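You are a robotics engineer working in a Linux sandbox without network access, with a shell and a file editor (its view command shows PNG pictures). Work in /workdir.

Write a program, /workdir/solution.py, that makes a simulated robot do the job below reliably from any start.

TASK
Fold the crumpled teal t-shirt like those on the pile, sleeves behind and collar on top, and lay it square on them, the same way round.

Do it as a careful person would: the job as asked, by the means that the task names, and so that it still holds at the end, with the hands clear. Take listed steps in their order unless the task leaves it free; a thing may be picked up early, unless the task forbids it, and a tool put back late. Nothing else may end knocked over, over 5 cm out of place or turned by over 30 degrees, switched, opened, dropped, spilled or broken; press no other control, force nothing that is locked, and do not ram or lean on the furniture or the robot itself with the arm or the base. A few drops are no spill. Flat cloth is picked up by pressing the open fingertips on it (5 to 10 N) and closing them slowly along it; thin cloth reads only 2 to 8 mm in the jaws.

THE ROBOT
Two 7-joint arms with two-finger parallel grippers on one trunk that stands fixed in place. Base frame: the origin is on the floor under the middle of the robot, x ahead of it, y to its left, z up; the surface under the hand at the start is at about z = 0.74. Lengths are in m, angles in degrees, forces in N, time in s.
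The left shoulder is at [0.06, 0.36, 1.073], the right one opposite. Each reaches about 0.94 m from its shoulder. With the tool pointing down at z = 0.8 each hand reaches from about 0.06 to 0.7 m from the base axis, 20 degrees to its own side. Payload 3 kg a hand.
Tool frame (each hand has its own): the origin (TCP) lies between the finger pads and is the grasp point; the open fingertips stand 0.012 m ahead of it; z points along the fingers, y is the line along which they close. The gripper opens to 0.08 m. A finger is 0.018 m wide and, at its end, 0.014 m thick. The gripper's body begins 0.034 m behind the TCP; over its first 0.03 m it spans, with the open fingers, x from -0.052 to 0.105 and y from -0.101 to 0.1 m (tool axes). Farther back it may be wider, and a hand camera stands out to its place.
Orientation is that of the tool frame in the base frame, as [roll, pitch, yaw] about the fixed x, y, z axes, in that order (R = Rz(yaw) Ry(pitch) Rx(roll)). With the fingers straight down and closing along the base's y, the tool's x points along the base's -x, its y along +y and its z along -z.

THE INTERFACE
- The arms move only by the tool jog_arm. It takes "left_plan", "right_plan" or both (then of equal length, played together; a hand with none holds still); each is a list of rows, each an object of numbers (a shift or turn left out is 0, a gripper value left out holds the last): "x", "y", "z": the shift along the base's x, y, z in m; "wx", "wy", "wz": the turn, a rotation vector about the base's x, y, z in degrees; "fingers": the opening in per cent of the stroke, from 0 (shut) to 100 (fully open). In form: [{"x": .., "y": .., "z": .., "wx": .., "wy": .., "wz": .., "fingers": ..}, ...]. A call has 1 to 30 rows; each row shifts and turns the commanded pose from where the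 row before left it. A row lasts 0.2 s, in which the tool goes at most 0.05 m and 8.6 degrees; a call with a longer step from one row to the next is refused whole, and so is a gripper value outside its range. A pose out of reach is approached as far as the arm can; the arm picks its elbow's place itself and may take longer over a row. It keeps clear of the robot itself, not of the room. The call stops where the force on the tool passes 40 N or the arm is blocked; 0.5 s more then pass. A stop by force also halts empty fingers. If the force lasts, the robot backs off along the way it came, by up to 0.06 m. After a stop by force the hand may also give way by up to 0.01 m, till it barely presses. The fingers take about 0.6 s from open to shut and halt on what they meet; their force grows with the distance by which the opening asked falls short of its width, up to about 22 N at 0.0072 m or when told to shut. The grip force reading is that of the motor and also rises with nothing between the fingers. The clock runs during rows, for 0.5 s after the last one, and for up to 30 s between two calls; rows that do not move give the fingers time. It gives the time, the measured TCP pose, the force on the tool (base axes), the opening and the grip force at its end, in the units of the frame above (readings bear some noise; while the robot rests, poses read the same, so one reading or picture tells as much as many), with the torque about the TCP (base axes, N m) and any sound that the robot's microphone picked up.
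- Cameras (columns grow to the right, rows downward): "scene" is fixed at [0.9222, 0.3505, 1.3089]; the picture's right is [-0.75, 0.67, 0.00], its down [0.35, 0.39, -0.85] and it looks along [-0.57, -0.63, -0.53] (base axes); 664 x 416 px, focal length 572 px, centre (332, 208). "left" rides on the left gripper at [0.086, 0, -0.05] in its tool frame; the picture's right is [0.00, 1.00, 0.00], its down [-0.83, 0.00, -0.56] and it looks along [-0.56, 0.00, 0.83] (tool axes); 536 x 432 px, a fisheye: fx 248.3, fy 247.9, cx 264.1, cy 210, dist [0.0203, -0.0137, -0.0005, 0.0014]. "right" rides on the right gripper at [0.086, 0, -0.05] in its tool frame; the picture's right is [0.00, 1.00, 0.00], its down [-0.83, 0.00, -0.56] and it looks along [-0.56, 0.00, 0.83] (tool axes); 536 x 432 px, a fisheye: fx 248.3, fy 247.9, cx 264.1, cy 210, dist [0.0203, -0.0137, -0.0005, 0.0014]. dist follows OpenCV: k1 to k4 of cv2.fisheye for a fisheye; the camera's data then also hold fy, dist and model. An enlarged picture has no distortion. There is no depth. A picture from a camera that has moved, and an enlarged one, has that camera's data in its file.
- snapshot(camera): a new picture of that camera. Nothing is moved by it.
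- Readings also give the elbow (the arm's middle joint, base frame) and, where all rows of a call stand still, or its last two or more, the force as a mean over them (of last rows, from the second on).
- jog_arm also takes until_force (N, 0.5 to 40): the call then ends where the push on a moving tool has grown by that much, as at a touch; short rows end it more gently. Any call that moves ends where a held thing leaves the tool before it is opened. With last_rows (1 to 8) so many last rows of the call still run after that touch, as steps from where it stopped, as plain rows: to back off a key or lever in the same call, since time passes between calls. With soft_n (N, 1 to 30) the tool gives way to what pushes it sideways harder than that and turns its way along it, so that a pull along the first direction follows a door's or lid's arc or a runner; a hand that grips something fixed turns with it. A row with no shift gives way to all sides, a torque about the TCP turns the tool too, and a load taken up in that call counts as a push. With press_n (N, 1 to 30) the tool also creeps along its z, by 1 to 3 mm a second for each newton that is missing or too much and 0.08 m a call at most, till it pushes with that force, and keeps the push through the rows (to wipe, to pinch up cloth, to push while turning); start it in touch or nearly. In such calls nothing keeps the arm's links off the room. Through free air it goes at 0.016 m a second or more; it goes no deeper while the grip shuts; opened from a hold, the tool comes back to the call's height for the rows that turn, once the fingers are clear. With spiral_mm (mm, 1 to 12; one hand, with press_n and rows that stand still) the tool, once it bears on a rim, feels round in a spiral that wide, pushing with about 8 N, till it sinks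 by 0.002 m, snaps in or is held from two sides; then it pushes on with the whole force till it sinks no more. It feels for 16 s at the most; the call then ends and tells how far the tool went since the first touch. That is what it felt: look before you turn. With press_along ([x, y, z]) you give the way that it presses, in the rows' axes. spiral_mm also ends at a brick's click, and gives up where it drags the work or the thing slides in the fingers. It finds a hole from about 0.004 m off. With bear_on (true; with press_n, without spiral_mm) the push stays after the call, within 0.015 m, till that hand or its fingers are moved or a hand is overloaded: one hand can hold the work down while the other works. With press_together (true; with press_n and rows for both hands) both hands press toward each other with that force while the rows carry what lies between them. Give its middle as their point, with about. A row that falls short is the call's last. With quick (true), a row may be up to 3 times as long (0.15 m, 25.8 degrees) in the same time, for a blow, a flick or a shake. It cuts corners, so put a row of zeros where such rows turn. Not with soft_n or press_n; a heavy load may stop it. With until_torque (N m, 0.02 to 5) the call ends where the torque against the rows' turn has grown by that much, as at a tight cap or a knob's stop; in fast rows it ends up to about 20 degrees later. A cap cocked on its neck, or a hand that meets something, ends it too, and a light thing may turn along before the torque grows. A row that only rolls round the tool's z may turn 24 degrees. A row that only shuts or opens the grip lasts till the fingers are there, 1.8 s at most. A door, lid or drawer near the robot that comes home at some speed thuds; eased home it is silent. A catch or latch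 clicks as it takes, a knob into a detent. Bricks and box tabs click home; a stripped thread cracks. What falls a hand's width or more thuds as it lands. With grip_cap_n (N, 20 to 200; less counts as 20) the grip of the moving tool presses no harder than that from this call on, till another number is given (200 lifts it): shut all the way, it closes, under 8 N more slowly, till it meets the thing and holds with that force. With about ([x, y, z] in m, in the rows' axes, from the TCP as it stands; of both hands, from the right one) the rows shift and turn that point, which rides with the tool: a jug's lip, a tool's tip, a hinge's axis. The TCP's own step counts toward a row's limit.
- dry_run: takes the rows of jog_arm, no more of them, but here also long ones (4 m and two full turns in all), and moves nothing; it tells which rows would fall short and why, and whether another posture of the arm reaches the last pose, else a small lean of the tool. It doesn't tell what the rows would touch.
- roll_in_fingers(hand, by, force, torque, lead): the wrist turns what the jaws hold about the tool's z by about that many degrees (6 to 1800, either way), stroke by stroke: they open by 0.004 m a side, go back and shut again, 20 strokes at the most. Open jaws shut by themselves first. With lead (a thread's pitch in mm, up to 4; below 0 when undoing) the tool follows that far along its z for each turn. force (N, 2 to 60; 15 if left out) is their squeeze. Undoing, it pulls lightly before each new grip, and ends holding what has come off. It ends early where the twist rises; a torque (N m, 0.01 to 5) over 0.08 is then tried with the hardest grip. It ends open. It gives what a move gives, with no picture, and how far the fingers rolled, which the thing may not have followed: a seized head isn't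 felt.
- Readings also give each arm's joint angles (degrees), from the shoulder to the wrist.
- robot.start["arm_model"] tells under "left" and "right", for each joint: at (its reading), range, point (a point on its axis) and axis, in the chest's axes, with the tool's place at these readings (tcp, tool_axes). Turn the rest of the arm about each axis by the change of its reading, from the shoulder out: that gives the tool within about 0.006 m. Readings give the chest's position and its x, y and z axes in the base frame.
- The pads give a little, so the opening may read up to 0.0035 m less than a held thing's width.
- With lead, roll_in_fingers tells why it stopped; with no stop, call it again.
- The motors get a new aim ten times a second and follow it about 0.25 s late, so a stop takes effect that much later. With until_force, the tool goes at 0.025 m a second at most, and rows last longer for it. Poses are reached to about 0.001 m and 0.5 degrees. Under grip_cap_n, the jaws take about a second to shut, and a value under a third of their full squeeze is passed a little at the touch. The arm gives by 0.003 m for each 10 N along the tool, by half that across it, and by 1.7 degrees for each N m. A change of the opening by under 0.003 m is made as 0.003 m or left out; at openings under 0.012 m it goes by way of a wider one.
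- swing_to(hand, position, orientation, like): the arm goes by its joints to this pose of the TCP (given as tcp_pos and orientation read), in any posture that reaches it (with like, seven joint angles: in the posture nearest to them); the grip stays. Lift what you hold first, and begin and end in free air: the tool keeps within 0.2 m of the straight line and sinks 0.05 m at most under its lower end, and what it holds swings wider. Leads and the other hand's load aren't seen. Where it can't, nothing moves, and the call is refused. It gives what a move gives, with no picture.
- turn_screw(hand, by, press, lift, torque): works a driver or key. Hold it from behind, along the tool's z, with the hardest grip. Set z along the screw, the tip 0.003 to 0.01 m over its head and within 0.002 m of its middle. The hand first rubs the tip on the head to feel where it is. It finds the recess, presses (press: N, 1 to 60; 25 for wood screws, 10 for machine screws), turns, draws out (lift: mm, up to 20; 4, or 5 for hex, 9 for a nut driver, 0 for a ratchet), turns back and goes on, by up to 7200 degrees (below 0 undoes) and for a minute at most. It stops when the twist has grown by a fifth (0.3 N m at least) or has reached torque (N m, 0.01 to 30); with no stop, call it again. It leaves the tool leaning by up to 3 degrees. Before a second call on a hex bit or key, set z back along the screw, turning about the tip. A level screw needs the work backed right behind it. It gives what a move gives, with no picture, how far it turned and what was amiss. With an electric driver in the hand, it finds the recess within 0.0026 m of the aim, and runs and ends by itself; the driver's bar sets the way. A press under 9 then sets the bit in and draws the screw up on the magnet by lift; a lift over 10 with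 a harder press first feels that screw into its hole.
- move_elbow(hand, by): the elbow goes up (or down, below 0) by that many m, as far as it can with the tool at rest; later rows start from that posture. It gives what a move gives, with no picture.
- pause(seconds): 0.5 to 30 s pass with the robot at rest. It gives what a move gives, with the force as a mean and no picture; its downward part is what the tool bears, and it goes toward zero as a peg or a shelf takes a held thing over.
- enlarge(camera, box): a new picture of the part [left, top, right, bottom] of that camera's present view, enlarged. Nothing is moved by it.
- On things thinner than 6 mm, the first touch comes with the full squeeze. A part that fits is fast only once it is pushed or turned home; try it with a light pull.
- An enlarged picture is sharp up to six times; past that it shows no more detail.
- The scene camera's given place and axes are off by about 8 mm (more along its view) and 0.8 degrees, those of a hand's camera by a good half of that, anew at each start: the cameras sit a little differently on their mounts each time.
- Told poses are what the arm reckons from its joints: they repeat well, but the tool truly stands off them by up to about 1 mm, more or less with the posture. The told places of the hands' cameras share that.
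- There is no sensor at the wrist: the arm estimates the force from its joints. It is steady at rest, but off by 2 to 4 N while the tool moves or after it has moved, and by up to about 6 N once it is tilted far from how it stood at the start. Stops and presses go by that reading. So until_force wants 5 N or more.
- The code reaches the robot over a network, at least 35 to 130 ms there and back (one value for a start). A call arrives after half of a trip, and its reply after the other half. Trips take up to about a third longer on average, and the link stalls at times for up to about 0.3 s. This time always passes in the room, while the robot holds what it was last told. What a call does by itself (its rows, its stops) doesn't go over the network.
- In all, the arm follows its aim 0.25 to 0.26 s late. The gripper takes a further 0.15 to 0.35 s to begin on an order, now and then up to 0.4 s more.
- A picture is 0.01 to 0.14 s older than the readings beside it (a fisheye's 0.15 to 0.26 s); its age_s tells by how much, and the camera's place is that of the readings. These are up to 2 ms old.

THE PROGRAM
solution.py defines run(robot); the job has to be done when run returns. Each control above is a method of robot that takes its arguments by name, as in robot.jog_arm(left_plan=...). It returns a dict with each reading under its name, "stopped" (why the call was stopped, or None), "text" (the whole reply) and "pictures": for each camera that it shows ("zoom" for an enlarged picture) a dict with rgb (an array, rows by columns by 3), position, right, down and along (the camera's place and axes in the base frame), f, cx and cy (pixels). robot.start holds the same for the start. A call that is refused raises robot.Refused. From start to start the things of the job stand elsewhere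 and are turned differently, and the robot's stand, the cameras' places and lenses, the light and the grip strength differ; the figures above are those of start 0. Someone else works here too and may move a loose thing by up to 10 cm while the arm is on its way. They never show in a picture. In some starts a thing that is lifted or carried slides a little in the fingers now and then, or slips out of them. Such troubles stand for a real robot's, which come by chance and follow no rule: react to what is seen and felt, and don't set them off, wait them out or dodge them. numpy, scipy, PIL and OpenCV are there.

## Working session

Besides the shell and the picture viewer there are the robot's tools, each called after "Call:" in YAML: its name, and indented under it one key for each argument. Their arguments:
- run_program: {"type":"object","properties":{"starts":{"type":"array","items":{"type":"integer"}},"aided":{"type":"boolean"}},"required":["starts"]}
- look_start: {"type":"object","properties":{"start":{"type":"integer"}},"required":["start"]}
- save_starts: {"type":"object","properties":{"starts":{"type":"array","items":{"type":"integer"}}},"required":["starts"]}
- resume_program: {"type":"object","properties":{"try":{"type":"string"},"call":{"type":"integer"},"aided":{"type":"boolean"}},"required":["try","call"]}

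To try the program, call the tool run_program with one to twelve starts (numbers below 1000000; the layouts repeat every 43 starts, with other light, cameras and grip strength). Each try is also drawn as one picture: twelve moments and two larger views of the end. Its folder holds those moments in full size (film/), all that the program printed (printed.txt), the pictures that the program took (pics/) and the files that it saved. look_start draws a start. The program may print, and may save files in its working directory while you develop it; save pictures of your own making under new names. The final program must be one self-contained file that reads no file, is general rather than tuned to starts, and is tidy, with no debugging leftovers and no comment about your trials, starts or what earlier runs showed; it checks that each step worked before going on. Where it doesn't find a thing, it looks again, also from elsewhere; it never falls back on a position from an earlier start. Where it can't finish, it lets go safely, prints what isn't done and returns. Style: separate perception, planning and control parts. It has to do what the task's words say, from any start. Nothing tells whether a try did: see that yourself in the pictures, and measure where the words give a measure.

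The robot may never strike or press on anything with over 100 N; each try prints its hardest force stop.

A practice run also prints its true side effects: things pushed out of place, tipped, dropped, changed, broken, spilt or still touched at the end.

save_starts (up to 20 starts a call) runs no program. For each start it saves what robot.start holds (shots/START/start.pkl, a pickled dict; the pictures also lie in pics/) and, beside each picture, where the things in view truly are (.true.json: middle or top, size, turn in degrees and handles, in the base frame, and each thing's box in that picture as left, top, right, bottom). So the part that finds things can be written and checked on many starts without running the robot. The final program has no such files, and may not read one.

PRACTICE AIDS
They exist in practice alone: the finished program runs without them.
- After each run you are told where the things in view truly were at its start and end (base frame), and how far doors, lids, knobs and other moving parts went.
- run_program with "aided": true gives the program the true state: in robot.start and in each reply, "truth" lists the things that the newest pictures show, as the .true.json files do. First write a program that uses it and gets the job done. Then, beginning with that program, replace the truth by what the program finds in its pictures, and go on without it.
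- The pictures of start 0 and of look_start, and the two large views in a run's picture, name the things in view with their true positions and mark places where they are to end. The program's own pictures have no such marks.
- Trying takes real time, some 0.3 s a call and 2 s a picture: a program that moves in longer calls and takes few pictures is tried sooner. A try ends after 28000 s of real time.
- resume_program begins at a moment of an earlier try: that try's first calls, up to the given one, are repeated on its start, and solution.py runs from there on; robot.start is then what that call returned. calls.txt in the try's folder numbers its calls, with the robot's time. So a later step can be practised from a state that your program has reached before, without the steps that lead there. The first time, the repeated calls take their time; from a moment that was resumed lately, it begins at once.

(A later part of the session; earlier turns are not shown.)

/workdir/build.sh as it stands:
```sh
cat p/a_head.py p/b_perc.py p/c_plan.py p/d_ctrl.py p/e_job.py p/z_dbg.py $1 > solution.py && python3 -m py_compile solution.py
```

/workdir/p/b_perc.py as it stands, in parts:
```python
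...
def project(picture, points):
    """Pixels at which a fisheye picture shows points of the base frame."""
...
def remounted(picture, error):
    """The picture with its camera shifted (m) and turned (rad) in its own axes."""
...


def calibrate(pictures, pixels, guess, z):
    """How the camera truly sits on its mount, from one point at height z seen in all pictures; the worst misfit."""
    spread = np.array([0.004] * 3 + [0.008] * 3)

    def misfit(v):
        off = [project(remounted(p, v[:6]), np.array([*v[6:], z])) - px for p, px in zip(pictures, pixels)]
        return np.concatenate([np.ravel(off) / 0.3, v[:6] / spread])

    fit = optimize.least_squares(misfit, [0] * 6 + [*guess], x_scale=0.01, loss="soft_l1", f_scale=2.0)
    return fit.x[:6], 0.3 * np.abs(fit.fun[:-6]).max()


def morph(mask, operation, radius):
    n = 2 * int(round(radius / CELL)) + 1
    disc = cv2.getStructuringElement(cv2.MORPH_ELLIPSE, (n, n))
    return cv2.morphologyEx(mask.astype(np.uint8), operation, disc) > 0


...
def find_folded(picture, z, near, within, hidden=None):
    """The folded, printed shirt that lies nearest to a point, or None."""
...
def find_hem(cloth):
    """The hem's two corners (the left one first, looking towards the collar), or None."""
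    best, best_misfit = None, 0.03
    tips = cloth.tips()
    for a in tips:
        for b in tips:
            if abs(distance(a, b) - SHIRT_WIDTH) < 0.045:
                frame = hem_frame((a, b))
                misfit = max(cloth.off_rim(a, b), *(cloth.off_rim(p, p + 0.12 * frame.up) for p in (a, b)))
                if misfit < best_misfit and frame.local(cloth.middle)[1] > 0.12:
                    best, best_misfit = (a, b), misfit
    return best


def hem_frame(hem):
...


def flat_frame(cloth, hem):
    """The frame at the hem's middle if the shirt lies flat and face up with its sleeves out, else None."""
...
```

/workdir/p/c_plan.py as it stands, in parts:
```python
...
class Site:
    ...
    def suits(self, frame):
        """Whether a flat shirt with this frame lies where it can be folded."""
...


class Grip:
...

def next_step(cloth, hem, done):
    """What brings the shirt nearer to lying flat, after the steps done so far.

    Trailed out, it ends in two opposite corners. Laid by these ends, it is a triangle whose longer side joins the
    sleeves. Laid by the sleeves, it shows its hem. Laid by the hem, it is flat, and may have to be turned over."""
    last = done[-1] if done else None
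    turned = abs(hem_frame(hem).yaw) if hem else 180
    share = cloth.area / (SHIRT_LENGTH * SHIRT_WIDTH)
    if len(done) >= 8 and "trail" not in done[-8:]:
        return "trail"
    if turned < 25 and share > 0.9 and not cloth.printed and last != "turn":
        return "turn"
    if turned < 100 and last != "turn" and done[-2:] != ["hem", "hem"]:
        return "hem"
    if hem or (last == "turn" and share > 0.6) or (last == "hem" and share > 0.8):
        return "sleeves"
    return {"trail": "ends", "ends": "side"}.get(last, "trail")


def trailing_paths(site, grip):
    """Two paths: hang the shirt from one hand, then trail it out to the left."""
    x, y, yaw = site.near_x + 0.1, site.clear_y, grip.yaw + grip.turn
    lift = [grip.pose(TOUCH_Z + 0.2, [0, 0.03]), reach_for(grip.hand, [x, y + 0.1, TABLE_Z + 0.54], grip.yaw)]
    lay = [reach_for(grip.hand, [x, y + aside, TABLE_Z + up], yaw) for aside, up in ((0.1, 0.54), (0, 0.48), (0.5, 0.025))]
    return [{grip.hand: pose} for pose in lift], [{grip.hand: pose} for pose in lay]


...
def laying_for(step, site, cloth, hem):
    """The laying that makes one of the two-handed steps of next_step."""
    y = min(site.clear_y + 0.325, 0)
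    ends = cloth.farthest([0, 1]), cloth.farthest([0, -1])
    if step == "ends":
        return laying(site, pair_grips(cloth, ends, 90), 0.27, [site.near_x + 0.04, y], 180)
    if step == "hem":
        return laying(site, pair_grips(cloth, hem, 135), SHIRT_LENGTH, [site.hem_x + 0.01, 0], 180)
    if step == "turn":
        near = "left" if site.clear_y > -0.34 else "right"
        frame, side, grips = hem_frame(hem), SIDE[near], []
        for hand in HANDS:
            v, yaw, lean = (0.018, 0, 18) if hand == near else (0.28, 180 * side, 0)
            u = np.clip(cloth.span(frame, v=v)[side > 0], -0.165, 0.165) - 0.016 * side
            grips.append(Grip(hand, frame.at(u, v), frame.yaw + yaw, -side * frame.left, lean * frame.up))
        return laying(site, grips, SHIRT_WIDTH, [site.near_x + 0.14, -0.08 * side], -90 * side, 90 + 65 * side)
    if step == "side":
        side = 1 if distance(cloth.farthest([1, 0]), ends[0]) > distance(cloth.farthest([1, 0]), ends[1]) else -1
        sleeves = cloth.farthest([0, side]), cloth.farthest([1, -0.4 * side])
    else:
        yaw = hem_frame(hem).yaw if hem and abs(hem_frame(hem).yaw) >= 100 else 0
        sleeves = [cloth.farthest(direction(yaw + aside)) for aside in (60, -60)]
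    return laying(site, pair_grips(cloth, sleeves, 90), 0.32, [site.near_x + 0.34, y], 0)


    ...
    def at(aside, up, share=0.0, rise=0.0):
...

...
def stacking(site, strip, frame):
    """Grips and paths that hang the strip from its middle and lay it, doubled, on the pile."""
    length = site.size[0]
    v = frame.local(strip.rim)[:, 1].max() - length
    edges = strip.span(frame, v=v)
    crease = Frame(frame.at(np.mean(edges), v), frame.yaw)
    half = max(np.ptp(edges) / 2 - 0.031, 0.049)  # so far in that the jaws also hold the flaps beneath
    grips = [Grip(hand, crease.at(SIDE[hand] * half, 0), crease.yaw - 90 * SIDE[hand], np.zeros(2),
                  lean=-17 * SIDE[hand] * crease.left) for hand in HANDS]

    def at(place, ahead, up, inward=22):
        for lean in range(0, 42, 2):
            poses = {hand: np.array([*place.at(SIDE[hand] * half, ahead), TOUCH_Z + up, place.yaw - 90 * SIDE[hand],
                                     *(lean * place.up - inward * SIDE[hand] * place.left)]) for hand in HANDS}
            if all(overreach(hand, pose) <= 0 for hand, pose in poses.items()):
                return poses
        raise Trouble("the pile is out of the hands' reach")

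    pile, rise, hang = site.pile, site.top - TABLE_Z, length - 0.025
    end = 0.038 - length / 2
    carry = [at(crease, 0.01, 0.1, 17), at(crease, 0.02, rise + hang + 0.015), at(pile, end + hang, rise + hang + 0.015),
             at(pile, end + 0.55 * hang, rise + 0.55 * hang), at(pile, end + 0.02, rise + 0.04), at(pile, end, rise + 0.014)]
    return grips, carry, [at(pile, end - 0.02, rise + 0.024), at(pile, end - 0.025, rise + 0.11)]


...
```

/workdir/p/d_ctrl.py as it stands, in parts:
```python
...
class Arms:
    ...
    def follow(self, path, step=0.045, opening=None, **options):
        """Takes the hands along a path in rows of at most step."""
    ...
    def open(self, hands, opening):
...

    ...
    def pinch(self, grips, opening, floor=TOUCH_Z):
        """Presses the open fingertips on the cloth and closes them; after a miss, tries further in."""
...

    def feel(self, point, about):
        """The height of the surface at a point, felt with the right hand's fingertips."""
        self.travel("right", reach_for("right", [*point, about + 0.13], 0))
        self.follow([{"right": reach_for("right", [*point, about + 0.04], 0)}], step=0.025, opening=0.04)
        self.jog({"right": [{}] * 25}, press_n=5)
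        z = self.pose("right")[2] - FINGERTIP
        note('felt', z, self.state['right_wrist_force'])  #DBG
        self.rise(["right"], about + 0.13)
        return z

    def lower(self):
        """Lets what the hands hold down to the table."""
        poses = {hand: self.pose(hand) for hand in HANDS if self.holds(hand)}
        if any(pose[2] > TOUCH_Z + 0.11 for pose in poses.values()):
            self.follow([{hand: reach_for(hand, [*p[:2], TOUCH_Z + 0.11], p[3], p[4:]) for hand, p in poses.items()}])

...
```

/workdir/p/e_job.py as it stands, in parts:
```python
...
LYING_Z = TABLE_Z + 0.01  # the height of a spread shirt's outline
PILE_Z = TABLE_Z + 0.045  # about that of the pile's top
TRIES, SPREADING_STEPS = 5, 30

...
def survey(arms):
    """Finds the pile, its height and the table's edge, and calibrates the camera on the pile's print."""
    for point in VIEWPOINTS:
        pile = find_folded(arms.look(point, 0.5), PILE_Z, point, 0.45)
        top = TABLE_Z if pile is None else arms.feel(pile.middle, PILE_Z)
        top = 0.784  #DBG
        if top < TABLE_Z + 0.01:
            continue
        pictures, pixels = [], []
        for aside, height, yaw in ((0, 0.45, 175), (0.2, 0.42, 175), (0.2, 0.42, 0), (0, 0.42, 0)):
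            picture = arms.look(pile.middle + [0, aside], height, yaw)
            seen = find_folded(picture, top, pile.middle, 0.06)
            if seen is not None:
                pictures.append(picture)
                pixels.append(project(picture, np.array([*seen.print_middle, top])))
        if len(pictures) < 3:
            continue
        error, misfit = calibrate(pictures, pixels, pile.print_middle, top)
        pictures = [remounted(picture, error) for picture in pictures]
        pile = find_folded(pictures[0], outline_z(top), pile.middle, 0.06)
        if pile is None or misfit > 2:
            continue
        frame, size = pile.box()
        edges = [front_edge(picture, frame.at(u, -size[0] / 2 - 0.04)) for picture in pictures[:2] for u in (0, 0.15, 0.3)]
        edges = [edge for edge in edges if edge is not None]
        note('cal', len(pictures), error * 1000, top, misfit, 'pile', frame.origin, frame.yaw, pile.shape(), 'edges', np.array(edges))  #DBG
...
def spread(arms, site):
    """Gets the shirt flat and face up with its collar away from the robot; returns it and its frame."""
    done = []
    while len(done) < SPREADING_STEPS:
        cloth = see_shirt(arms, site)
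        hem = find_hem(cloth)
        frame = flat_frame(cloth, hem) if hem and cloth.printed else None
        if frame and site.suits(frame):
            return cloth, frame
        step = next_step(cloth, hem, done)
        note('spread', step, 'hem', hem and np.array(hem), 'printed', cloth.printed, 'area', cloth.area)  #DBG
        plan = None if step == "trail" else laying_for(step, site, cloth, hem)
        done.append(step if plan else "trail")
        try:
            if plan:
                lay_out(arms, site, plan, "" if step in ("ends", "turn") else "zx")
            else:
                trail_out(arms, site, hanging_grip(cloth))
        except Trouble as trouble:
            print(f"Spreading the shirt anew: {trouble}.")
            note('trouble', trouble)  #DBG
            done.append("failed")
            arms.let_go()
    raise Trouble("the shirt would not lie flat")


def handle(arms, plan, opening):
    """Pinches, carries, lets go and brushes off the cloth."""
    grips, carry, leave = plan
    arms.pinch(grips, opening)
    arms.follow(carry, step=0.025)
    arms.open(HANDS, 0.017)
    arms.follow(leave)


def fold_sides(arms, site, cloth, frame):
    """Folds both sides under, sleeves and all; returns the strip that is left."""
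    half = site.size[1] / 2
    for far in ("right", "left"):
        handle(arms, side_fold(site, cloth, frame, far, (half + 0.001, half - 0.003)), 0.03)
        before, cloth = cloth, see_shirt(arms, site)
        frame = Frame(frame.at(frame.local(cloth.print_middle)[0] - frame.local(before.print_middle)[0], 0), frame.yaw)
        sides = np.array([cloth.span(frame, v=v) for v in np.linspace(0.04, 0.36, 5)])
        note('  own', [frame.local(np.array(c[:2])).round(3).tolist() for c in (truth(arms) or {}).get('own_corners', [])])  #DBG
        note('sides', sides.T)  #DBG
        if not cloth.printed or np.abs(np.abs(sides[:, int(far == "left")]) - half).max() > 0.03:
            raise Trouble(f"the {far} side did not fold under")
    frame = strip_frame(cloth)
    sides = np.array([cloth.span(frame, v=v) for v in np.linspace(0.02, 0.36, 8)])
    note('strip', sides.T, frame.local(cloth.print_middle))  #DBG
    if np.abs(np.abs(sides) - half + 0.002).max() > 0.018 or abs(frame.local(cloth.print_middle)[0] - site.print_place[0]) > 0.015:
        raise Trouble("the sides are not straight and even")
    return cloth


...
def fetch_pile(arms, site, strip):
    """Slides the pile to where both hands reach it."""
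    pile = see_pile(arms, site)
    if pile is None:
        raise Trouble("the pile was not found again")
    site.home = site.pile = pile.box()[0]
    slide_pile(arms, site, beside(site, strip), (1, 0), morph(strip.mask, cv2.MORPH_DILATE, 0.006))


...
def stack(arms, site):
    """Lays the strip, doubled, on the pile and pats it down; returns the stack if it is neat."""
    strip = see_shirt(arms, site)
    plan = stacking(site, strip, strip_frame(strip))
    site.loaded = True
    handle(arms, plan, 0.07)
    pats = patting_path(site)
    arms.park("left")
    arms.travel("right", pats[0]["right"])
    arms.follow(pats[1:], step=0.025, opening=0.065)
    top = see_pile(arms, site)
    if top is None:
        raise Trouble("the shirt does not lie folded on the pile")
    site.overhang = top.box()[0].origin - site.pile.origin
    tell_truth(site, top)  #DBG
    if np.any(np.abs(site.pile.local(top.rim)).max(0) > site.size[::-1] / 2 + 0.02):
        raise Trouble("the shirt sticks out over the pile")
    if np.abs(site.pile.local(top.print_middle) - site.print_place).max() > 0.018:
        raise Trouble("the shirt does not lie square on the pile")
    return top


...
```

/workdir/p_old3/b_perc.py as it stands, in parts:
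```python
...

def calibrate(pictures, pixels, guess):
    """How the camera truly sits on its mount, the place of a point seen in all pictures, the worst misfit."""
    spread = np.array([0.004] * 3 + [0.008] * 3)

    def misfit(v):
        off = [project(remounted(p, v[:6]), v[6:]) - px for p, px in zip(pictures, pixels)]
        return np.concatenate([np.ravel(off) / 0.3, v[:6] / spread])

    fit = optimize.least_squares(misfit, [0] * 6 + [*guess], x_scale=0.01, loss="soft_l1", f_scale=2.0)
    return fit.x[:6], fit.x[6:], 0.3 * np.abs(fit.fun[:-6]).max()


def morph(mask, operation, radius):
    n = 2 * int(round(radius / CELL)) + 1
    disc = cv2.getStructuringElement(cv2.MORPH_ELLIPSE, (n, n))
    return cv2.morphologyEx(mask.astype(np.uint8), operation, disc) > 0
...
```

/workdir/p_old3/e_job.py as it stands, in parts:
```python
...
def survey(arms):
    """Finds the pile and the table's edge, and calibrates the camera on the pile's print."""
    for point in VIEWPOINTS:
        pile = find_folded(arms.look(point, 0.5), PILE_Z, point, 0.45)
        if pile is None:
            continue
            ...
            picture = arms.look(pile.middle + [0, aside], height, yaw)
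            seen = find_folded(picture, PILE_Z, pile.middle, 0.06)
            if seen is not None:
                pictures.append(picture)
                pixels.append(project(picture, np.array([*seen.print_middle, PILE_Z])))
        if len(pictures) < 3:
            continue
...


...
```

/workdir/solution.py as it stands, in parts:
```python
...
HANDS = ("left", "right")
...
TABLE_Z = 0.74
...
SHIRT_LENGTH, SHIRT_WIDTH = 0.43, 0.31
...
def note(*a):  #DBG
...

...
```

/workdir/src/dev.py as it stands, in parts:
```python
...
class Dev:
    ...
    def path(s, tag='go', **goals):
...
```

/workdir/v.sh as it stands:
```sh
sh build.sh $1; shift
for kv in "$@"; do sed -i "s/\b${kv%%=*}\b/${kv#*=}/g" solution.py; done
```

Call:
resume_program:
  try: "runs/062_start7"
  call: 129
  aided: true

```text
start 7: the program ran to its end; ended at 357 s after 15 calls; force stops 0; side effects: ts pile was pushed out of place; picture: runs/065_start7/film.png
truly, at the start (base frame, m): teal t-shirt middle [0.699, -0.203, 0.766], its own corners (two of the hem, then the upper outer ends) [[0.688, -0.318, 0.742], [0.609, -0.163, 0.747], [0.673, -0.17, 0.741], [0.712, -0.248, 0.741]], the middle of its top edge [0.685, -0.134, 0.751], 22% lying open; folded teal t-shirt middle [0.65, -0.497, 0.771], turned -89.0 degrees; folded teal t-shirt middle [0.66, -0.493, 0.75], turned -91.0 degrees
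truly, at the end (base frame, m): teal t-shirt middle [0.646, -0.213, 0.796], its own corners (two of the hem, then the upper outer ends) [[0.738, -0.159, 0.791], [0.715, -0.28, 0.783], [0.696, -0.23, 0.795], [0.697, -0.177, 0.794]], the middle of its top edge [0.757, -0.213, 0.783], 27% lying open; folded teal t-shirt middle [0.654, -0.211, 0.771], turned -89.0 degrees; folded teal t-shirt middle [0.664, -0.213, 0.75], turned -89.0 degrees; shaft oiler middle [0.505, 0.688, 0.781], turned -97.0 degrees
```

```bash
cd /workdir; sh v.sh exp.py VARIANT=2
```

```text
(no output)
```

Call:
resume_program:
  try: "runs/062_start7"
  call: 129
  aided: true

```text
start 7: the program ran to its end; ended at 354 s after 14 calls; force stops 0; side effects: ts pile was pushed out of place; picture: runs/066_start7/film.png
truly, at the start (base frame, m): teal t-shirt middle [0.699, -0.203, 0.766], its own corners (two of the hem, then the upper outer ends) [[0.688, -0.318, 0.742], [0.609, -0.163, 0.747], [0.673, -0.17, 0.741], [0.712, -0.248, 0.741]], the middle of its top edge [0.685, -0.134, 0.751], 22% lying open; folded teal t-shirt middle [0.65, -0.497, 0.771], turned -89.0 degrees; folded teal t-shirt middle [0.66, -0.493, 0.75], turned -91.0 degrees
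truly, at the end (base frame, m): teal t-shirt middle [0.647, -0.213, 0.796], its own corners (two of the hem, then the upper outer ends) [[0.739, -0.16, 0.792], [0.714, -0.28, 0.783], [0.696, -0.23, 0.795], [0.698, -0.177, 0.794]], the middle of its top edge [0.759, -0.215, 0.783], 27% lying open; folded teal t-shirt middle [0.654, -0.211, 0.771], turned -89.0 degrees; folded teal t-shirt middle [0.664, -0.213, 0.75], turned -89.0 degrees; shaft oiler middle [0.505, 0.688, 0.781], turned -97.0 degrees
```

```bash
cd /workdir; sh v.sh exp.py VARIANT=3
```

```text
(no output)
```

Call:
resume_program:
  try: "runs/062_start7"
  call: 129
  aided: true

```text
start 7: the program ran to its end; ended at 354 s after 14 calls; force stops 0; side effects: ts pile was pushed out of place; picture: runs/067_start7/film.png
truly, at the start (base frame, m): teal t-shirt middle [0.699, -0.203, 0.766], its own corners (two of the hem, then the upper outer ends) [[0.688, -0.318, 0.742], [0.609, -0.163, 0.747], [0.673, -0.17, 0.741], [0.712, -0.248, 0.741]], the middle of its top edge [0.685, -0.134, 0.751], 22% lying open; folded teal t-shirt middle [0.65, -0.497, 0.771], turned -89.0 degrees; folded teal t-shirt middle [0.66, -0.493, 0.75], turned -91.0 degrees
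truly, at the end (base frame, m): teal t-shirt middle [0.647, -0.213, 0.796], its own corners (two of the hem, then the upper outer ends) [[0.739, -0.161, 0.792], [0.715, -0.28, 0.783], [0.696, -0.23, 0.795], [0.698, -0.177, 0.794]], the middle of its top edge [0.759, -0.214, 0.783], 27% lying open; folded teal t-shirt middle [0.654, -0.211, 0.771], turned -89.0 degrees; folded teal t-shirt middle [0.664, -0.213, 0.75], turned -89.0 degrees; shaft oiler middle [0.505, 0.688, 0.781], turned -97.0 degrees
```

```bash
cd /workdir; for r in 65 66 67; do cat runs/0${r}_start7/notes.txt | sed 's/, /,/g' | cut -c1-200; COLS=4 HALF=0.17 NOT=1 python3 tools/m.py $r 400 a b c ^1; cp view/a.png view/r$r.png; done; python3 -c "
import cv2,numpy as np
cv2.imwrite('view/a.png',np.vstack([cv2.imread(f'view/r{r}.png') for r in (65,66,67)]))"
```

```text
[0] a neck [-0.003,0.103] corners [[0.082,-0.088],[-0.082,-0.093],[-0.089,0.1],[0.092,0.099]] 0.824
[0] b neck [-0.004,0.103] corners [[0.082,-0.093],[-0.083,-0.098],[-0.089,0.1],[0.092,0.099]] 0.824
[0] c neck [-0.003,0.103] corners [[0.082,-0.093],[-0.082,-0.098],[-0.089,0.101],[0.092,0.099]] 0.825
[1] d neck [-0.006,0.107] corners [[0.082,-0.094],[-0.082,-0.1],[-0.091,0.101],[0.09,0.101]] 0.815
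[0] a neck [-0.006,0.105] corners [[0.082,-0.08],[-0.081,-0.087],[-0.091,0.1],[0.091,0.102]] 0.824
[0] b neck [-0.006,0.105] corners [[0.081,-0.091],[-0.083,-0.095],[-0.091,0.101],[0.09,0.102]] 0.825
[0] c neck [-0.006,0.105] corners [[0.081,-0.091],[-0.083,-0.095],[-0.091,0.101],[0.09,0.102]] 0.825
[1] d neck [-0.008,0.109] corners [[0.082,-0.093],[-0.083,-0.099],[-0.094,0.101],[0.089,0.104]] 0.815
[0] a neck [-0.006,0.105] corners [[0.082,-0.08],[-0.081,-0.087],[-0.091,0.1],[0.091,0.102]] 0.824
[0] b neck [-0.005,0.105] corners [[0.081,-0.094],[-0.083,-0.097],[-0.091,0.1],[0.091,0.101]] 0.824
[0] c neck [-0.005,0.105] corners [[0.081,-0.094],[-0.083,-0.097],[-0.091,0.1],[0.091,0.101]] 0.824
[1] d neck [-0.007,0.109] corners [[0.081,-0.095],[-0.083,-0.098],[-0.093,0.102],[0.089,0.103]] 0.815
```

View /workdir/view/a.png

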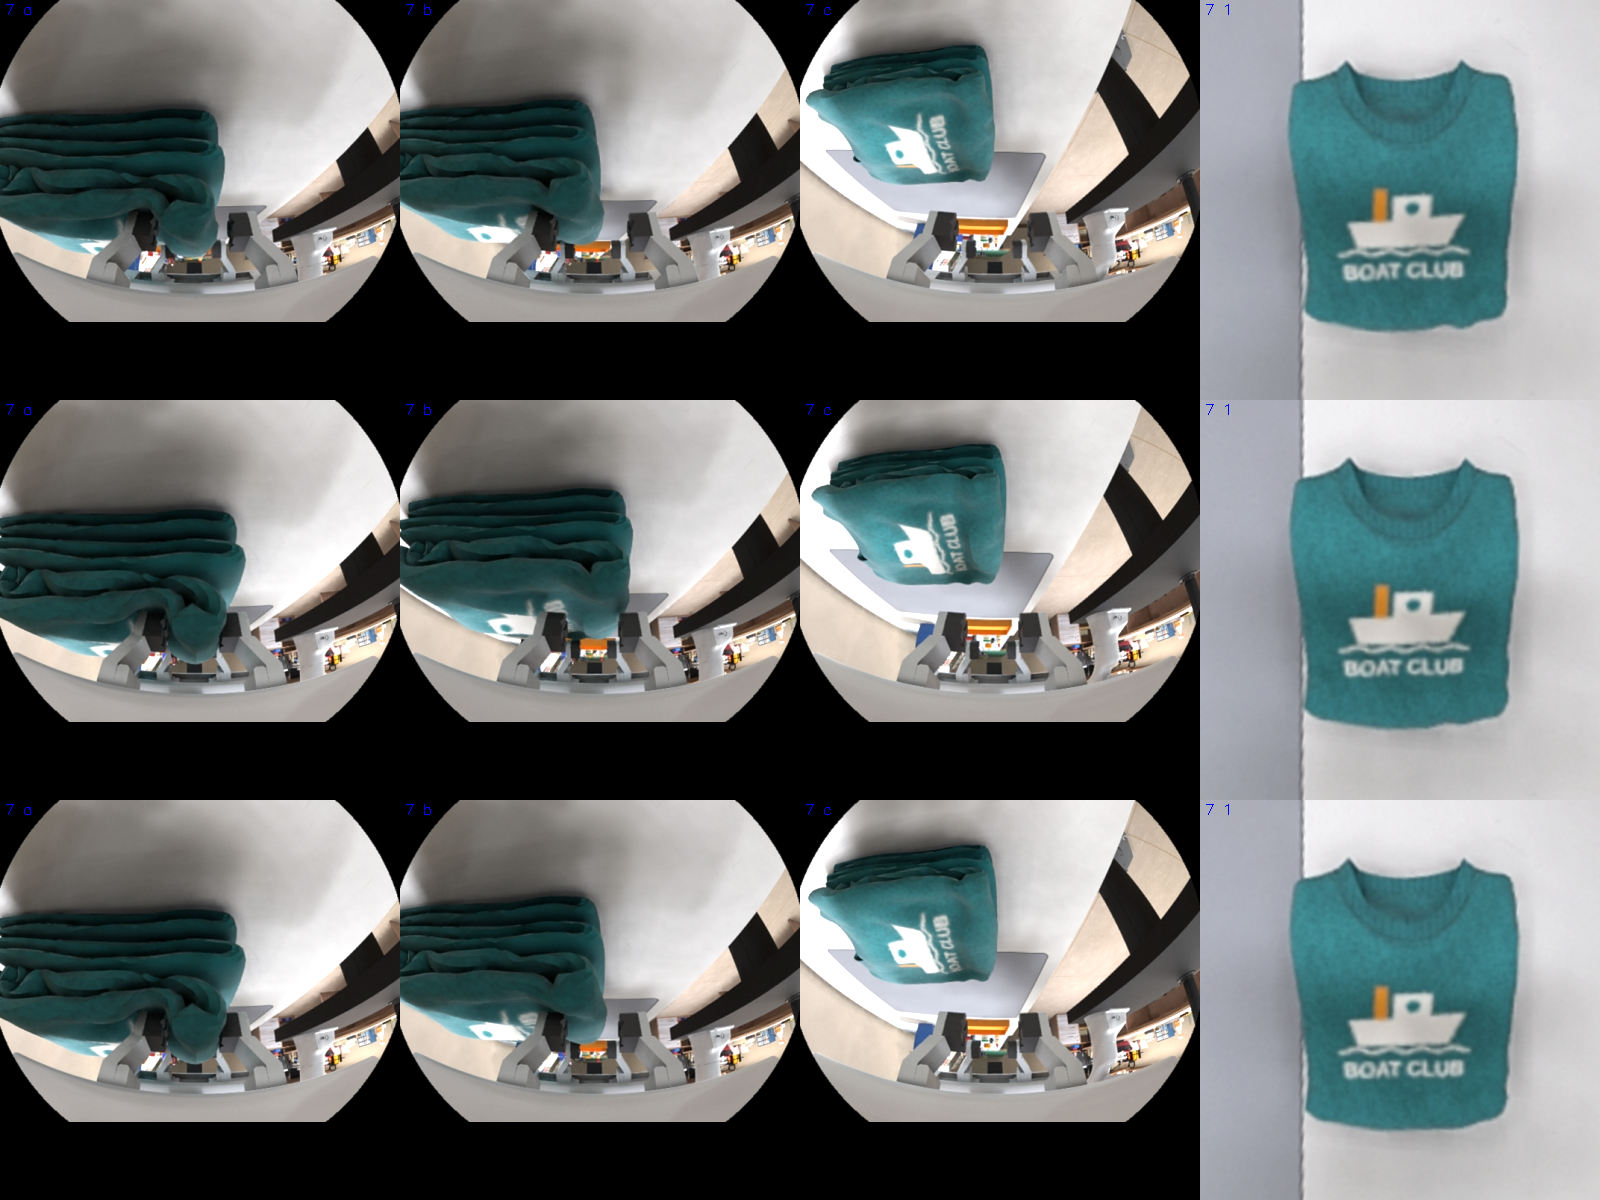

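```bash
cd /workdir; grep spread runs/062_start12/notes.txt runs/062_start13/notes.txt runs/062_start7/notes.txt | cut -d: -f2 | awk '{printf "%s%s ", $1, $3}'; COLS=8 python3 tools/m.py 62:12 240 @12 @13 @14 @15 @16 @17 @18 @19 @20 @21 @22 @23 @24 @25; cp view/a.png view/r1.png;  COLS=8 python3 tools/m.py 62:7,13 240 @23 @24 @25 @26 @27 @28 @29 @30; python3 -c "
import cv2,numpy as np
cv2.imwrite('view/a.png',np.vstack([cv2.imread('view/r1.png'),cv2.imread('view/a.png')]))"
```

```text
[6]trail [7]ends [8]side [9]hem [11]trail [12]ends [13]side [14]hem [15]turn [16]sleeves [17]trail [18]ends [19]sleeves [20]hem [21]turn [22]sleeves [23]sleeves [24]hem [6]trail [7]ends [8]side [9]hem [22]trail [23]ends [24]hem [25]ends [26]side [27]trail [28]ends [29]sleeves [30]hem [6]trail [7]ends [8]side [9]hem [20]trail [21]ends [22]side [23]hem [24]ends [25]side [26]hem [27]ends [28]side [29]hem 
```

View /workdir/view/a.png

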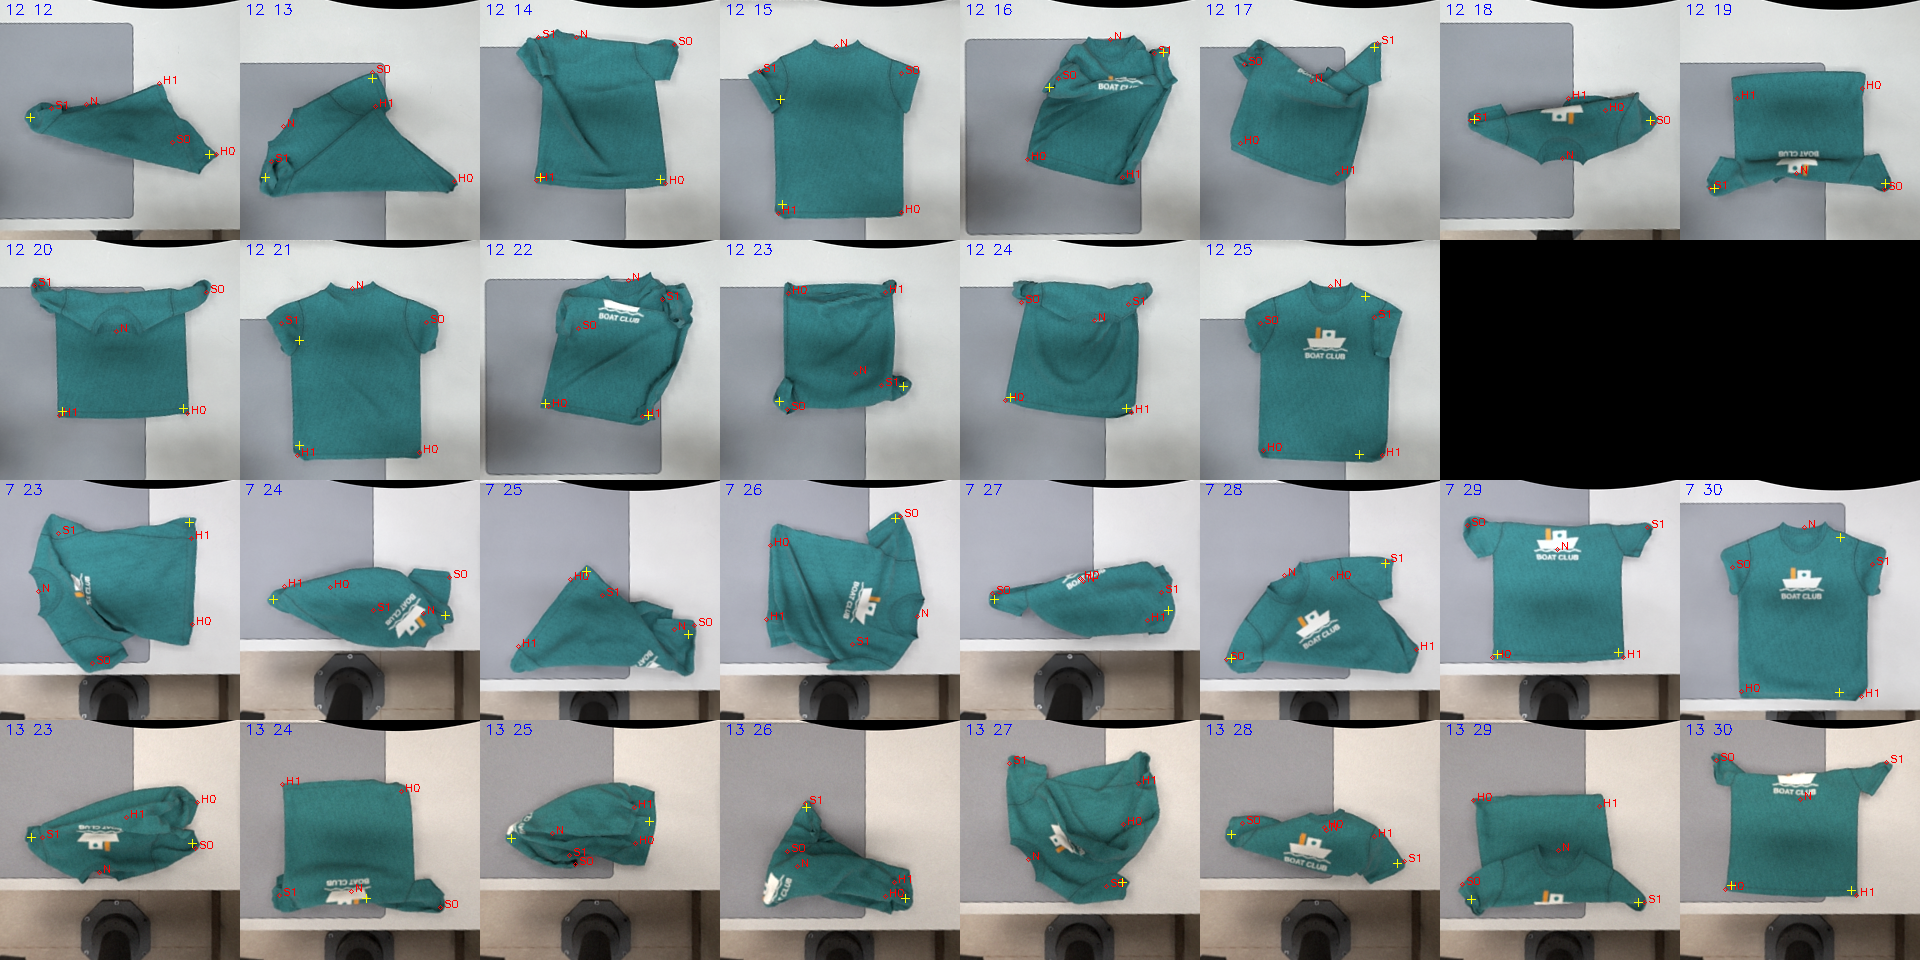

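```bash
cd /workdir; cat > tools/ed.py <<'E'
def sub(f,a,b):
    s=open(f).read(); assert s.count(a)==1,(f,a,s.count(a)); open(f,'w').write(s.replace(a,b))
def between(f,a,b,new):
    s=open(f).read(); i=s.index(a); j=s.index(b,i); open(f,'w').write(s[:i]+new+s[j:])
E
python3 - <<'E'
import sys; sys.path.insert(0,'tools')
from ed import *
sub('p/b_perc.py','''                if misfit < best_misfit and''','''                misfit += 0.012 * abs(frame.up[1])  # a side edge can look much the same
                if misfit < best_misfit and''')
between('p/c_plan.py','def next_step(','def trailing_paths','''def next_steps(cloth, hem, done):
    """The layings that would bring the shirt nearer to lying flat after the steps done so far, best first.

    Trailed out, it ends in two opposite corners. Laid by these ends, it is a triangle whose longer side joins the
    sleeves. Laid by the sleeves, it shows its hem. Laid by the hem, it is flat, and may have to be turned over."""
    last = done[-1] if done else None
    turned = abs(hem_frame(hem).yaw) if hem else 180
    share = cloth.area / (SHIRT_LENGTH * SHIRT_WIDTH)
    if len(done) >= 10 and "trail" not in done[-10:]:
        return []
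    if turned < 25 and share > 0.9 and not cloth.printed:
        return ["turn"]
    if turned < 100 and done[-2:] != ["hem", "hem"]:
        return ["hem", "sleeves"]
    if hem or (share > 0.6 and last in ("turn", "hem", "sleeves") and done[-2:] != ["sleeves", "sleeves"]):
        return ["sleeves"]
    return {"trail": ["ends"], "ends": ["side"]}.get(last, [])


''')
sub('p/c_plan.py','''        yaw = hem_frame(hem).yaw if hem and abs(hem_frame(hem).yaw) >= 100 else 0''','''        yaw = hem_frame(hem).yaw if hem else 0''')
sub('p/c_plan.py','''one of the two-handed steps of next_step."""''','''one of next_steps, or None."""''')
between('p/e_job.py','        hem = find_hem(cloth)\n        frame = flat_frame','        try:\n            if plan:','''        hem = None if done[-1:] == ["turn"] else find_hem(cloth)  # turning over tucks a corner in
        frame = flat_frame(cloth, hem) if hem and cloth.printed else None
        if frame and site.suits(frame):
            return cloth, frame
        plans = ((step, laying_for(step, site, cloth, hem)) for step in next_steps(cloth, hem, done))
        step, plan = next(((step, plan) for step, plan in plans if plan), ("trail", None))
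        note('spread', step, 'hem', hem and np.array(hem), 'printed', cloth.printed, 'area', cloth.area)  #DBG
        done.append(step)
''')
# release
sub('p/e_job.py','''def handle(arms, plan, opening):
    """Pinches, carries, lets go and brushes off the cloth."""
    grips, carry, leave = plan
    arms.pinch(grips, opening)
    arms.follow(carry, step=0.025)
    arms.open(HANDS, 0.017)''','''def handle(arms, plan, opening, release):
    """Pinches, carries, lets go and brushes off the cloth, with the jaws opened by so much before and after."""
    grips, carry, leave = plan
    arms.pinch(grips, opening)
    arms.follow(carry, step=0.025)
    arms.open(HANDS, release)''')
sub('p/e_job.py','half - 0.003)), 0.03)','half - 0.003)), 0.03, 0.017)')
sub('p/e_job.py','handle(arms, plan, 0.07)','handle(arms, plan, 0.07, 0.036)')
sub('p/c_plan.py','end = 0.038 - length / 2','end = 0.034 - length / 2')
sub('p/c_plan.py','[at(pile, end - 0.02, rise + 0.024), at(pile, end - 0.025, rise + 0.11)]','[at(pile, end - 0.024, rise + 0.026), at(pile, end - 0.03, rise + 0.11)]')
# no touch: the height comes from the calibration
between('p/d_ctrl.py','    def feel(','    def lower(','')
between('p/b_perc.py','def calibrate(','def morph(','''def calibrate(pictures, pixels, guess):
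    """From one point seen in all pictures, and a guess of it that is good in height:
    how the camera truly sits on its mount, the point's height, and the worst misfit in pixels."""
    spread = np.array([0.004] * 3 + [0.008] * 3 + [0.05, 0.05, 0.0015])
    prior = np.array([0] * 6 + [*guess])

    def misfit(v):
        off = [project(remounted(picture, v[:6]), v[6:]) - pixel for picture, pixel in zip(pictures, pixels)]
        return np.concatenate([np.ravel(off) / 0.3, (v - prior) / spread])

    fit = optimize.least_squares(misfit, prior, x_scale=0.01, loss="soft_l1", f_scale=2.0)
    return fit.x[:6], fit.x[8], 0.3 * np.abs(fit.fun[:-9]).max()


''')
between('p/e_job.py','        top = TABLE_Z if pile is None','        pictures, pixels = [], []','''        if pile is None:
            continue
''')
sub('p/e_job.py','seen = find_folded(picture, top, pile.middle, 0.06)','seen = find_folded(picture, PILE_Z, pile.middle, 0.06)')
sub('p/e_job.py','np.array([*seen.print_middle, top])','np.array([*seen.print_middle, PILE_Z])')
sub('p/e_job.py','error, misfit = calibrate(pictures, pixels, pile.print_middle, top)','error, top, misfit = calibrate(pictures, pixels, [*pile.print_middle, PILE_Z])')
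sub('p/e_job.py','PILE_Z = TABLE_Z + 0.045','PILE_Z = TABLE_Z + 0.044')
E
sh build.sh; sed -i 's/^TRIES, SPREADING_STEPS = 5, 30/TRIES, SPREADING_STEPS = 2, 20/' solution.py
```

```text
(no output)
```

Call:
run_program:
  starts: [13,7,14,30,36,35,26,38,6,40]
  aided: true

```text
start 13: the program ran to its end; ended at 453 s after 188 calls; force stops 0; side effects: none; picture: runs/068_start13/film.png
truly, at the start (base frame, m): teal t-shirt middle [0.732, -0.153, 0.766], its own corners (two of the hem, then the upper outer ends) [[0.666, -0.246, 0.742], [0.676, -0.072, 0.747], [0.728, -0.11, 0.741], [0.721, -0.197, 0.741]], the middle of its top edge [0.756, -0.086, 0.751], 22% lying open; folded teal t-shirt middle [0.7, -0.447, 0.771], turned -89.0 degrees; folded teal t-shirt middle [0.71, -0.443, 0.75], turned -91.0 degrees
truly, at the end (base frame, m): teal t-shirt middle [0.688, -0.438, 0.796], its own corners (two of the hem, then the upper outer ends) [[0.752, -0.375, 0.789], [0.747, -0.49, 0.785], [0.728, -0.471, 0.806], [0.728, -0.431, 0.799]], the middle of its top edge [0.805, -0.437, 0.783], 30% lying open
The shirt lies folded on the pile.

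start 7: the program ran to its end; ended at 393 s after 157 calls; force stops 0; side effects: none; picture: runs/068_start7/film.png
truly, at the start (base frame, m): teal t-shirt middle [0.699, -0.203, 0.766], its own corners (two of the hem, then the upper outer ends) [[0.688, -0.318, 0.742], [0.609, -0.163, 0.747], [0.673, -0.17, 0.741], [0.712, -0.248, 0.741]], the middle of its top edge [0.685, -0.134, 0.751], 22% lying open; folded teal t-shirt middle [0.65, -0.497, 0.771], turned -89.0 degrees; folded teal t-shirt middle [0.66, -0.493, 0.75], turned -91.0 degrees
truly, at the end (base frame, m): teal t-shirt middle [0.64, -0.493, 0.796], its own corners (two of the hem, then the upper outer ends) [[0.724, -0.42, 0.783], [0.692, -0.524, 0.786], [0.665, -0.503, 0.792], [0.693, -0.46, 0.783]], the middle of its top edge [0.767, -0.503, 0.783], 30% lying open; shaft oiler middle [0.505, 0.688, 0.781], turned -97.0 degrees
The shirt lies folded on the pile.

start 14: the program ran to its end; ended at 390 s after 149 calls; force stops 0; side effects: none; picture: runs/068_start14/film.png
truly, at the start (base frame, m): teal t-shirt middle [0.652, -0.163, 0.766], its own corners (two of the hem, then the upper outer ends) [[0.588, -0.258, 0.742], [0.593, -0.084, 0.747], [0.646, -0.121, 0.741], [0.643, -0.208, 0.741]], the middle of its top edge [0.674, -0.096, 0.751], 22% lying open; folded teal t-shirt middle [0.65, -0.447, 0.771], turned -89.0 degrees; folded teal t-shirt middle [0.66, -0.443, 0.75], turned -91.0 degrees
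truly, at the end (base frame, m): teal t-shirt middle [0.638, -0.446, 0.795], its own corners (two of the hem, then the upper outer ends) [[0.735, -0.404, 0.79], [0.729, -0.508, 0.786], [0.687, -0.466, 0.789], [0.692, -0.425, 0.793]], the middle of its top edge [0.749, -0.451, 0.783], 27% lying open
The shirt lies folded on the pile.

start 30: the program ran to its end; ended at 352 s after 150 calls; force stops 0; side effects: none; picture: runs/068_start30/film.png
truly, at the start (base frame, m): teal t-shirt middle [0.617, -0.095, 0.766], its own corners (two of the hem, then the upper outer ends) [[0.59, -0.206, 0.742], [0.535, -0.041, 0.747], [0.598, -0.057, 0.741], [0.624, -0.14, 0.741]], the middle of its top edge [0.615, -0.024, 0.751], 22% lying open; folded teal t-shirt middle [0.6, -0.397, 0.771], turned -89.0 degrees; folded teal t-shirt middle [0.61, -0.393, 0.75], turned -91.0 degrees
truly, at the end (base frame, m): teal t-shirt middle [0.582, -0.392, 0.797], its own corners (two of the hem, then the upper outer ends) [[0.631, -0.359, 0.783], [0.628, -0.425, 0.784], [0.646, -0.407, 0.783], [0.619, -0.378, 0.789]], the middle of its top edge [0.712, -0.39, 0.783], 29% lying open; folded teal t-shirt middle [0.598, -0.394, 0.771], turned -92.0 degrees; folded teal t-shirt middle [0.605, -0.398, 0.75], turned -93.0 degrees
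The shirt lies folded on the pile.

start 36: the program ran to its end; ended at 369 s after 149 calls; force stops 0; side effects: none; picture: runs/068_start36/film.png
truly, at the start (base frame, m): teal t-shirt middle [0.492, -0.149, 0.766], its own corners (two of the hem, then the upper outer ends) [[0.428, -0.245, 0.742], [0.433, -0.07, 0.747], [0.486, -0.107, 0.741], [0.483, -0.194, 0.741]], the middle of its top edge [0.513, -0.082, 0.751], 22% lying open; folded teal t-shirt middle [0.5, -0.447, 0.771], turned -89.0 degrees; folded teal t-shirt middle [0.51, -0.443, 0.75], turned -91.0 degrees
truly, at the end (base frame, m): teal t-shirt middle [0.483, -0.446, 0.797], its own corners (two of the hem, then the upper outer ends) [[0.544, -0.404, 0.783], [0.54, -0.488, 0.783], [0.536, -0.482, 0.785], [0.537, -0.425, 0.783]], the middle of its top edge [0.608, -0.453, 0.783], 28% lying open; folded teal t-shirt middle [0.498, -0.442, 0.771], turned -92.0 degrees; folded teal t-shirt middle [0.506, -0.448, 0.75], turned -93.0 degrees
The shirt lies folded on the pile.

start 35: the program ran to its end; ended at 371 s after 149 calls; force stops 0; side effects: none; picture: runs/068_start35/film.png
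truly, at the start (base frame, m): teal t-shirt middle [0.428, -0.154, 0.766], its own corners (two of the hem, then the upper outer ends) [[0.339, -0.227, 0.742], [0.394, -0.061, 0.747], [0.434, -0.112, 0.741], [0.406, -0.195, 0.741]], the middle of its top edge [0.468, -0.096, 0.751], 22% lying open; folded teal t-shirt middle [0.45, -0.447, 0.771], turned -89.0 degrees; folded teal t-shirt middle [0.46, -0.443, 0.75], turned -91.0 degrees
truly, at the end (base frame, m): teal t-shirt middle [0.434, -0.44, 0.797], its own corners (two of the hem, then the upper outer ends) [[0.501, -0.372, 0.787], [0.504, -0.471, 0.783], [0.483, -0.447, 0.786], [0.499, -0.409, 0.786]], the middle of its top edge [0.555, -0.452, 0.783], 28% lying open; folded teal t-shirt middle [0.449, -0.443, 0.771], turned -93.0 degrees; folded teal t-shirt middle [0.456, -0.448, 0.75], turned -93.0 degrees
The shirt lies folded on the pile.

start 26: the program ran to its end; ended at 365 s after 149 calls; force stops 0; side effects: none; picture: runs/068_start26/film.png
truly, at the start (base frame, m): teal t-shirt middle [0.615, -0.15, 0.766], its own corners (two of the hem, then the upper outer ends) [[0.594, -0.263, 0.742], [0.529, -0.101, 0.747], [0.593, -0.114, 0.741], [0.624, -0.195, 0.741]], the middle of its top edge [0.608, -0.08, 0.751], 22% lying open; folded teal t-shirt middle [0.55, -0.447, 0.771], turned -89.0 degrees; folded teal t-shirt middle [0.56, -0.443, 0.75], turned -91.0 degrees
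truly, at the end (base frame, m): teal t-shirt middle [0.535, -0.441, 0.796], its own corners (two of the hem, then the upper outer ends) [[0.623, -0.39, 0.786], [0.574, -0.492, 0.791], [0.568, -0.458, 0.792], [0.596, -0.419, 0.782]], the middle of its top edge [0.664, -0.457, 0.781], 29% lying open; folded teal t-shirt middle [0.548, -0.443, 0.771], turned -92.0 degrees; folded teal t-shirt middle [0.555, -0.449, 0.75], turned -93.0 degrees
The shirt lies folded on the pile.

start 38: the program ran to its end; ended at 387 s after 157 calls; force stops 0; side effects: none; picture: runs/068_start38/film.png
truly, at the start (base frame, m): teal t-shirt middle [0.557, -0.271, 0.766], its own corners (two of the hem, then the upper outer ends) [[0.483, -0.358, 0.742], [0.507, -0.186, 0.747], [0.556, -0.228, 0.741], [0.543, -0.314, 0.741]], the middle of its top edge [0.586, -0.206, 0.751], 22% lying open; folded teal t-shirt middle [0.5, -0.547, 0.771], turned -89.0 degrees; folded teal t-shirt middle [0.51, -0.543, 0.75], turned -91.0 degrees
truly, at the end (base frame, m): teal t-shirt middle [0.493, -0.545, 0.795], its own corners (two of the hem, then the upper outer ends) [[0.564, -0.471, 0.794], [0.568, -0.578, 0.789], [0.556, -0.56, 0.784], [0.539, -0.53, 0.793]], the middle of its top edge [0.607, -0.549, 0.783], 30% lying open; shaft oiler middle [0.355, 0.638, 0.781], turned -97.0 degrees; grease pot middle [0.423, 0.638, 0.763], turned -83.0 degrees; cell tester middle [0.491, 0.638, 0.772], turned -76.0 degrees; folded teal t-shirt middle [0.499, -0.543, 0.771], turned -92.0 degrees; receiver battery middle [0.559, 0.638, 0.768], turned -104.0 degrees
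The shirt lies folded on the pile.

start 6: the program ran to its end; ended at 376 s after 150 calls; force stops 0; side effects: none; picture: runs/068_start6/film.png
truly, at the start (base frame, m): teal t-shirt middle [0.648, -0.166, 0.766], its own corners (two of the hem, then the upper outer ends) [[0.612, -0.274, 0.742], [0.571, -0.105, 0.747], [0.632, -0.127, 0.741], [0.651, -0.212, 0.741]], the middle of its top edge [0.652, -0.095, 0.751], 22% lying open; folded teal t-shirt middle [0.65, -0.447, 0.771], turned -89.0 degrees; folded teal t-shirt middle [0.66, -0.443, 0.75], turned -91.0 degrees
truly, at the end (base frame, m): teal t-shirt middle [0.635, -0.44, 0.798], its own corners (two of the hem, then the upper outer ends) [[0.707, -0.421, 0.786], [0.694, -0.504, 0.787], [0.672, -0.446, 0.789], [0.689, -0.404, 0.799]], the middle of its top edge [0.751, -0.441, 0.783], 27% lying open
The shirt lies folded on the pile.

start 40: the program ran to its end; ended at 383 s after 149 calls; force stops 0; side effects: none; picture: runs/068_start40/film.png
truly, at the start (base frame, m): teal t-shirt middle [0.585, -0.315, 0.766], its own corners (two of the hem, then the upper outer ends) [[0.546, -0.422, 0.742], [0.508, -0.252, 0.747], [0.569, -0.275, 0.741], [0.586, -0.361, 0.741]], the middle of its top edge [0.589, -0.244, 0.751], 22% lying open; folded teal t-shirt middle [0.6, -0.597, 0.771], turned -89.0 degrees; folded teal t-shirt middle [0.61, -0.593, 0.75], turned -91.0 degrees
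truly, at the end (base frame, m): teal t-shirt middle [0.59, -0.589, 0.797], its own corners (two of the hem, then the upper outer ends) [[0.657, -0.541, 0.783], [0.655, -0.629, 0.783], [0.651, -0.617, 0.783], [0.649, -0.562, 0.79]], the middle of its top edge [0.707, -0.596, 0.783], 26% lying open; shaft oiler middle [0.455, 0.588, 0.781], turned -97.0 degrees; grease pot middle [0.523, 0.588, 0.763], turned -83.0 degrees; cell tester middle [0.591, 0.588, 0.772], turned -76.0 degrees
The shirt lies folded on the pile.
```

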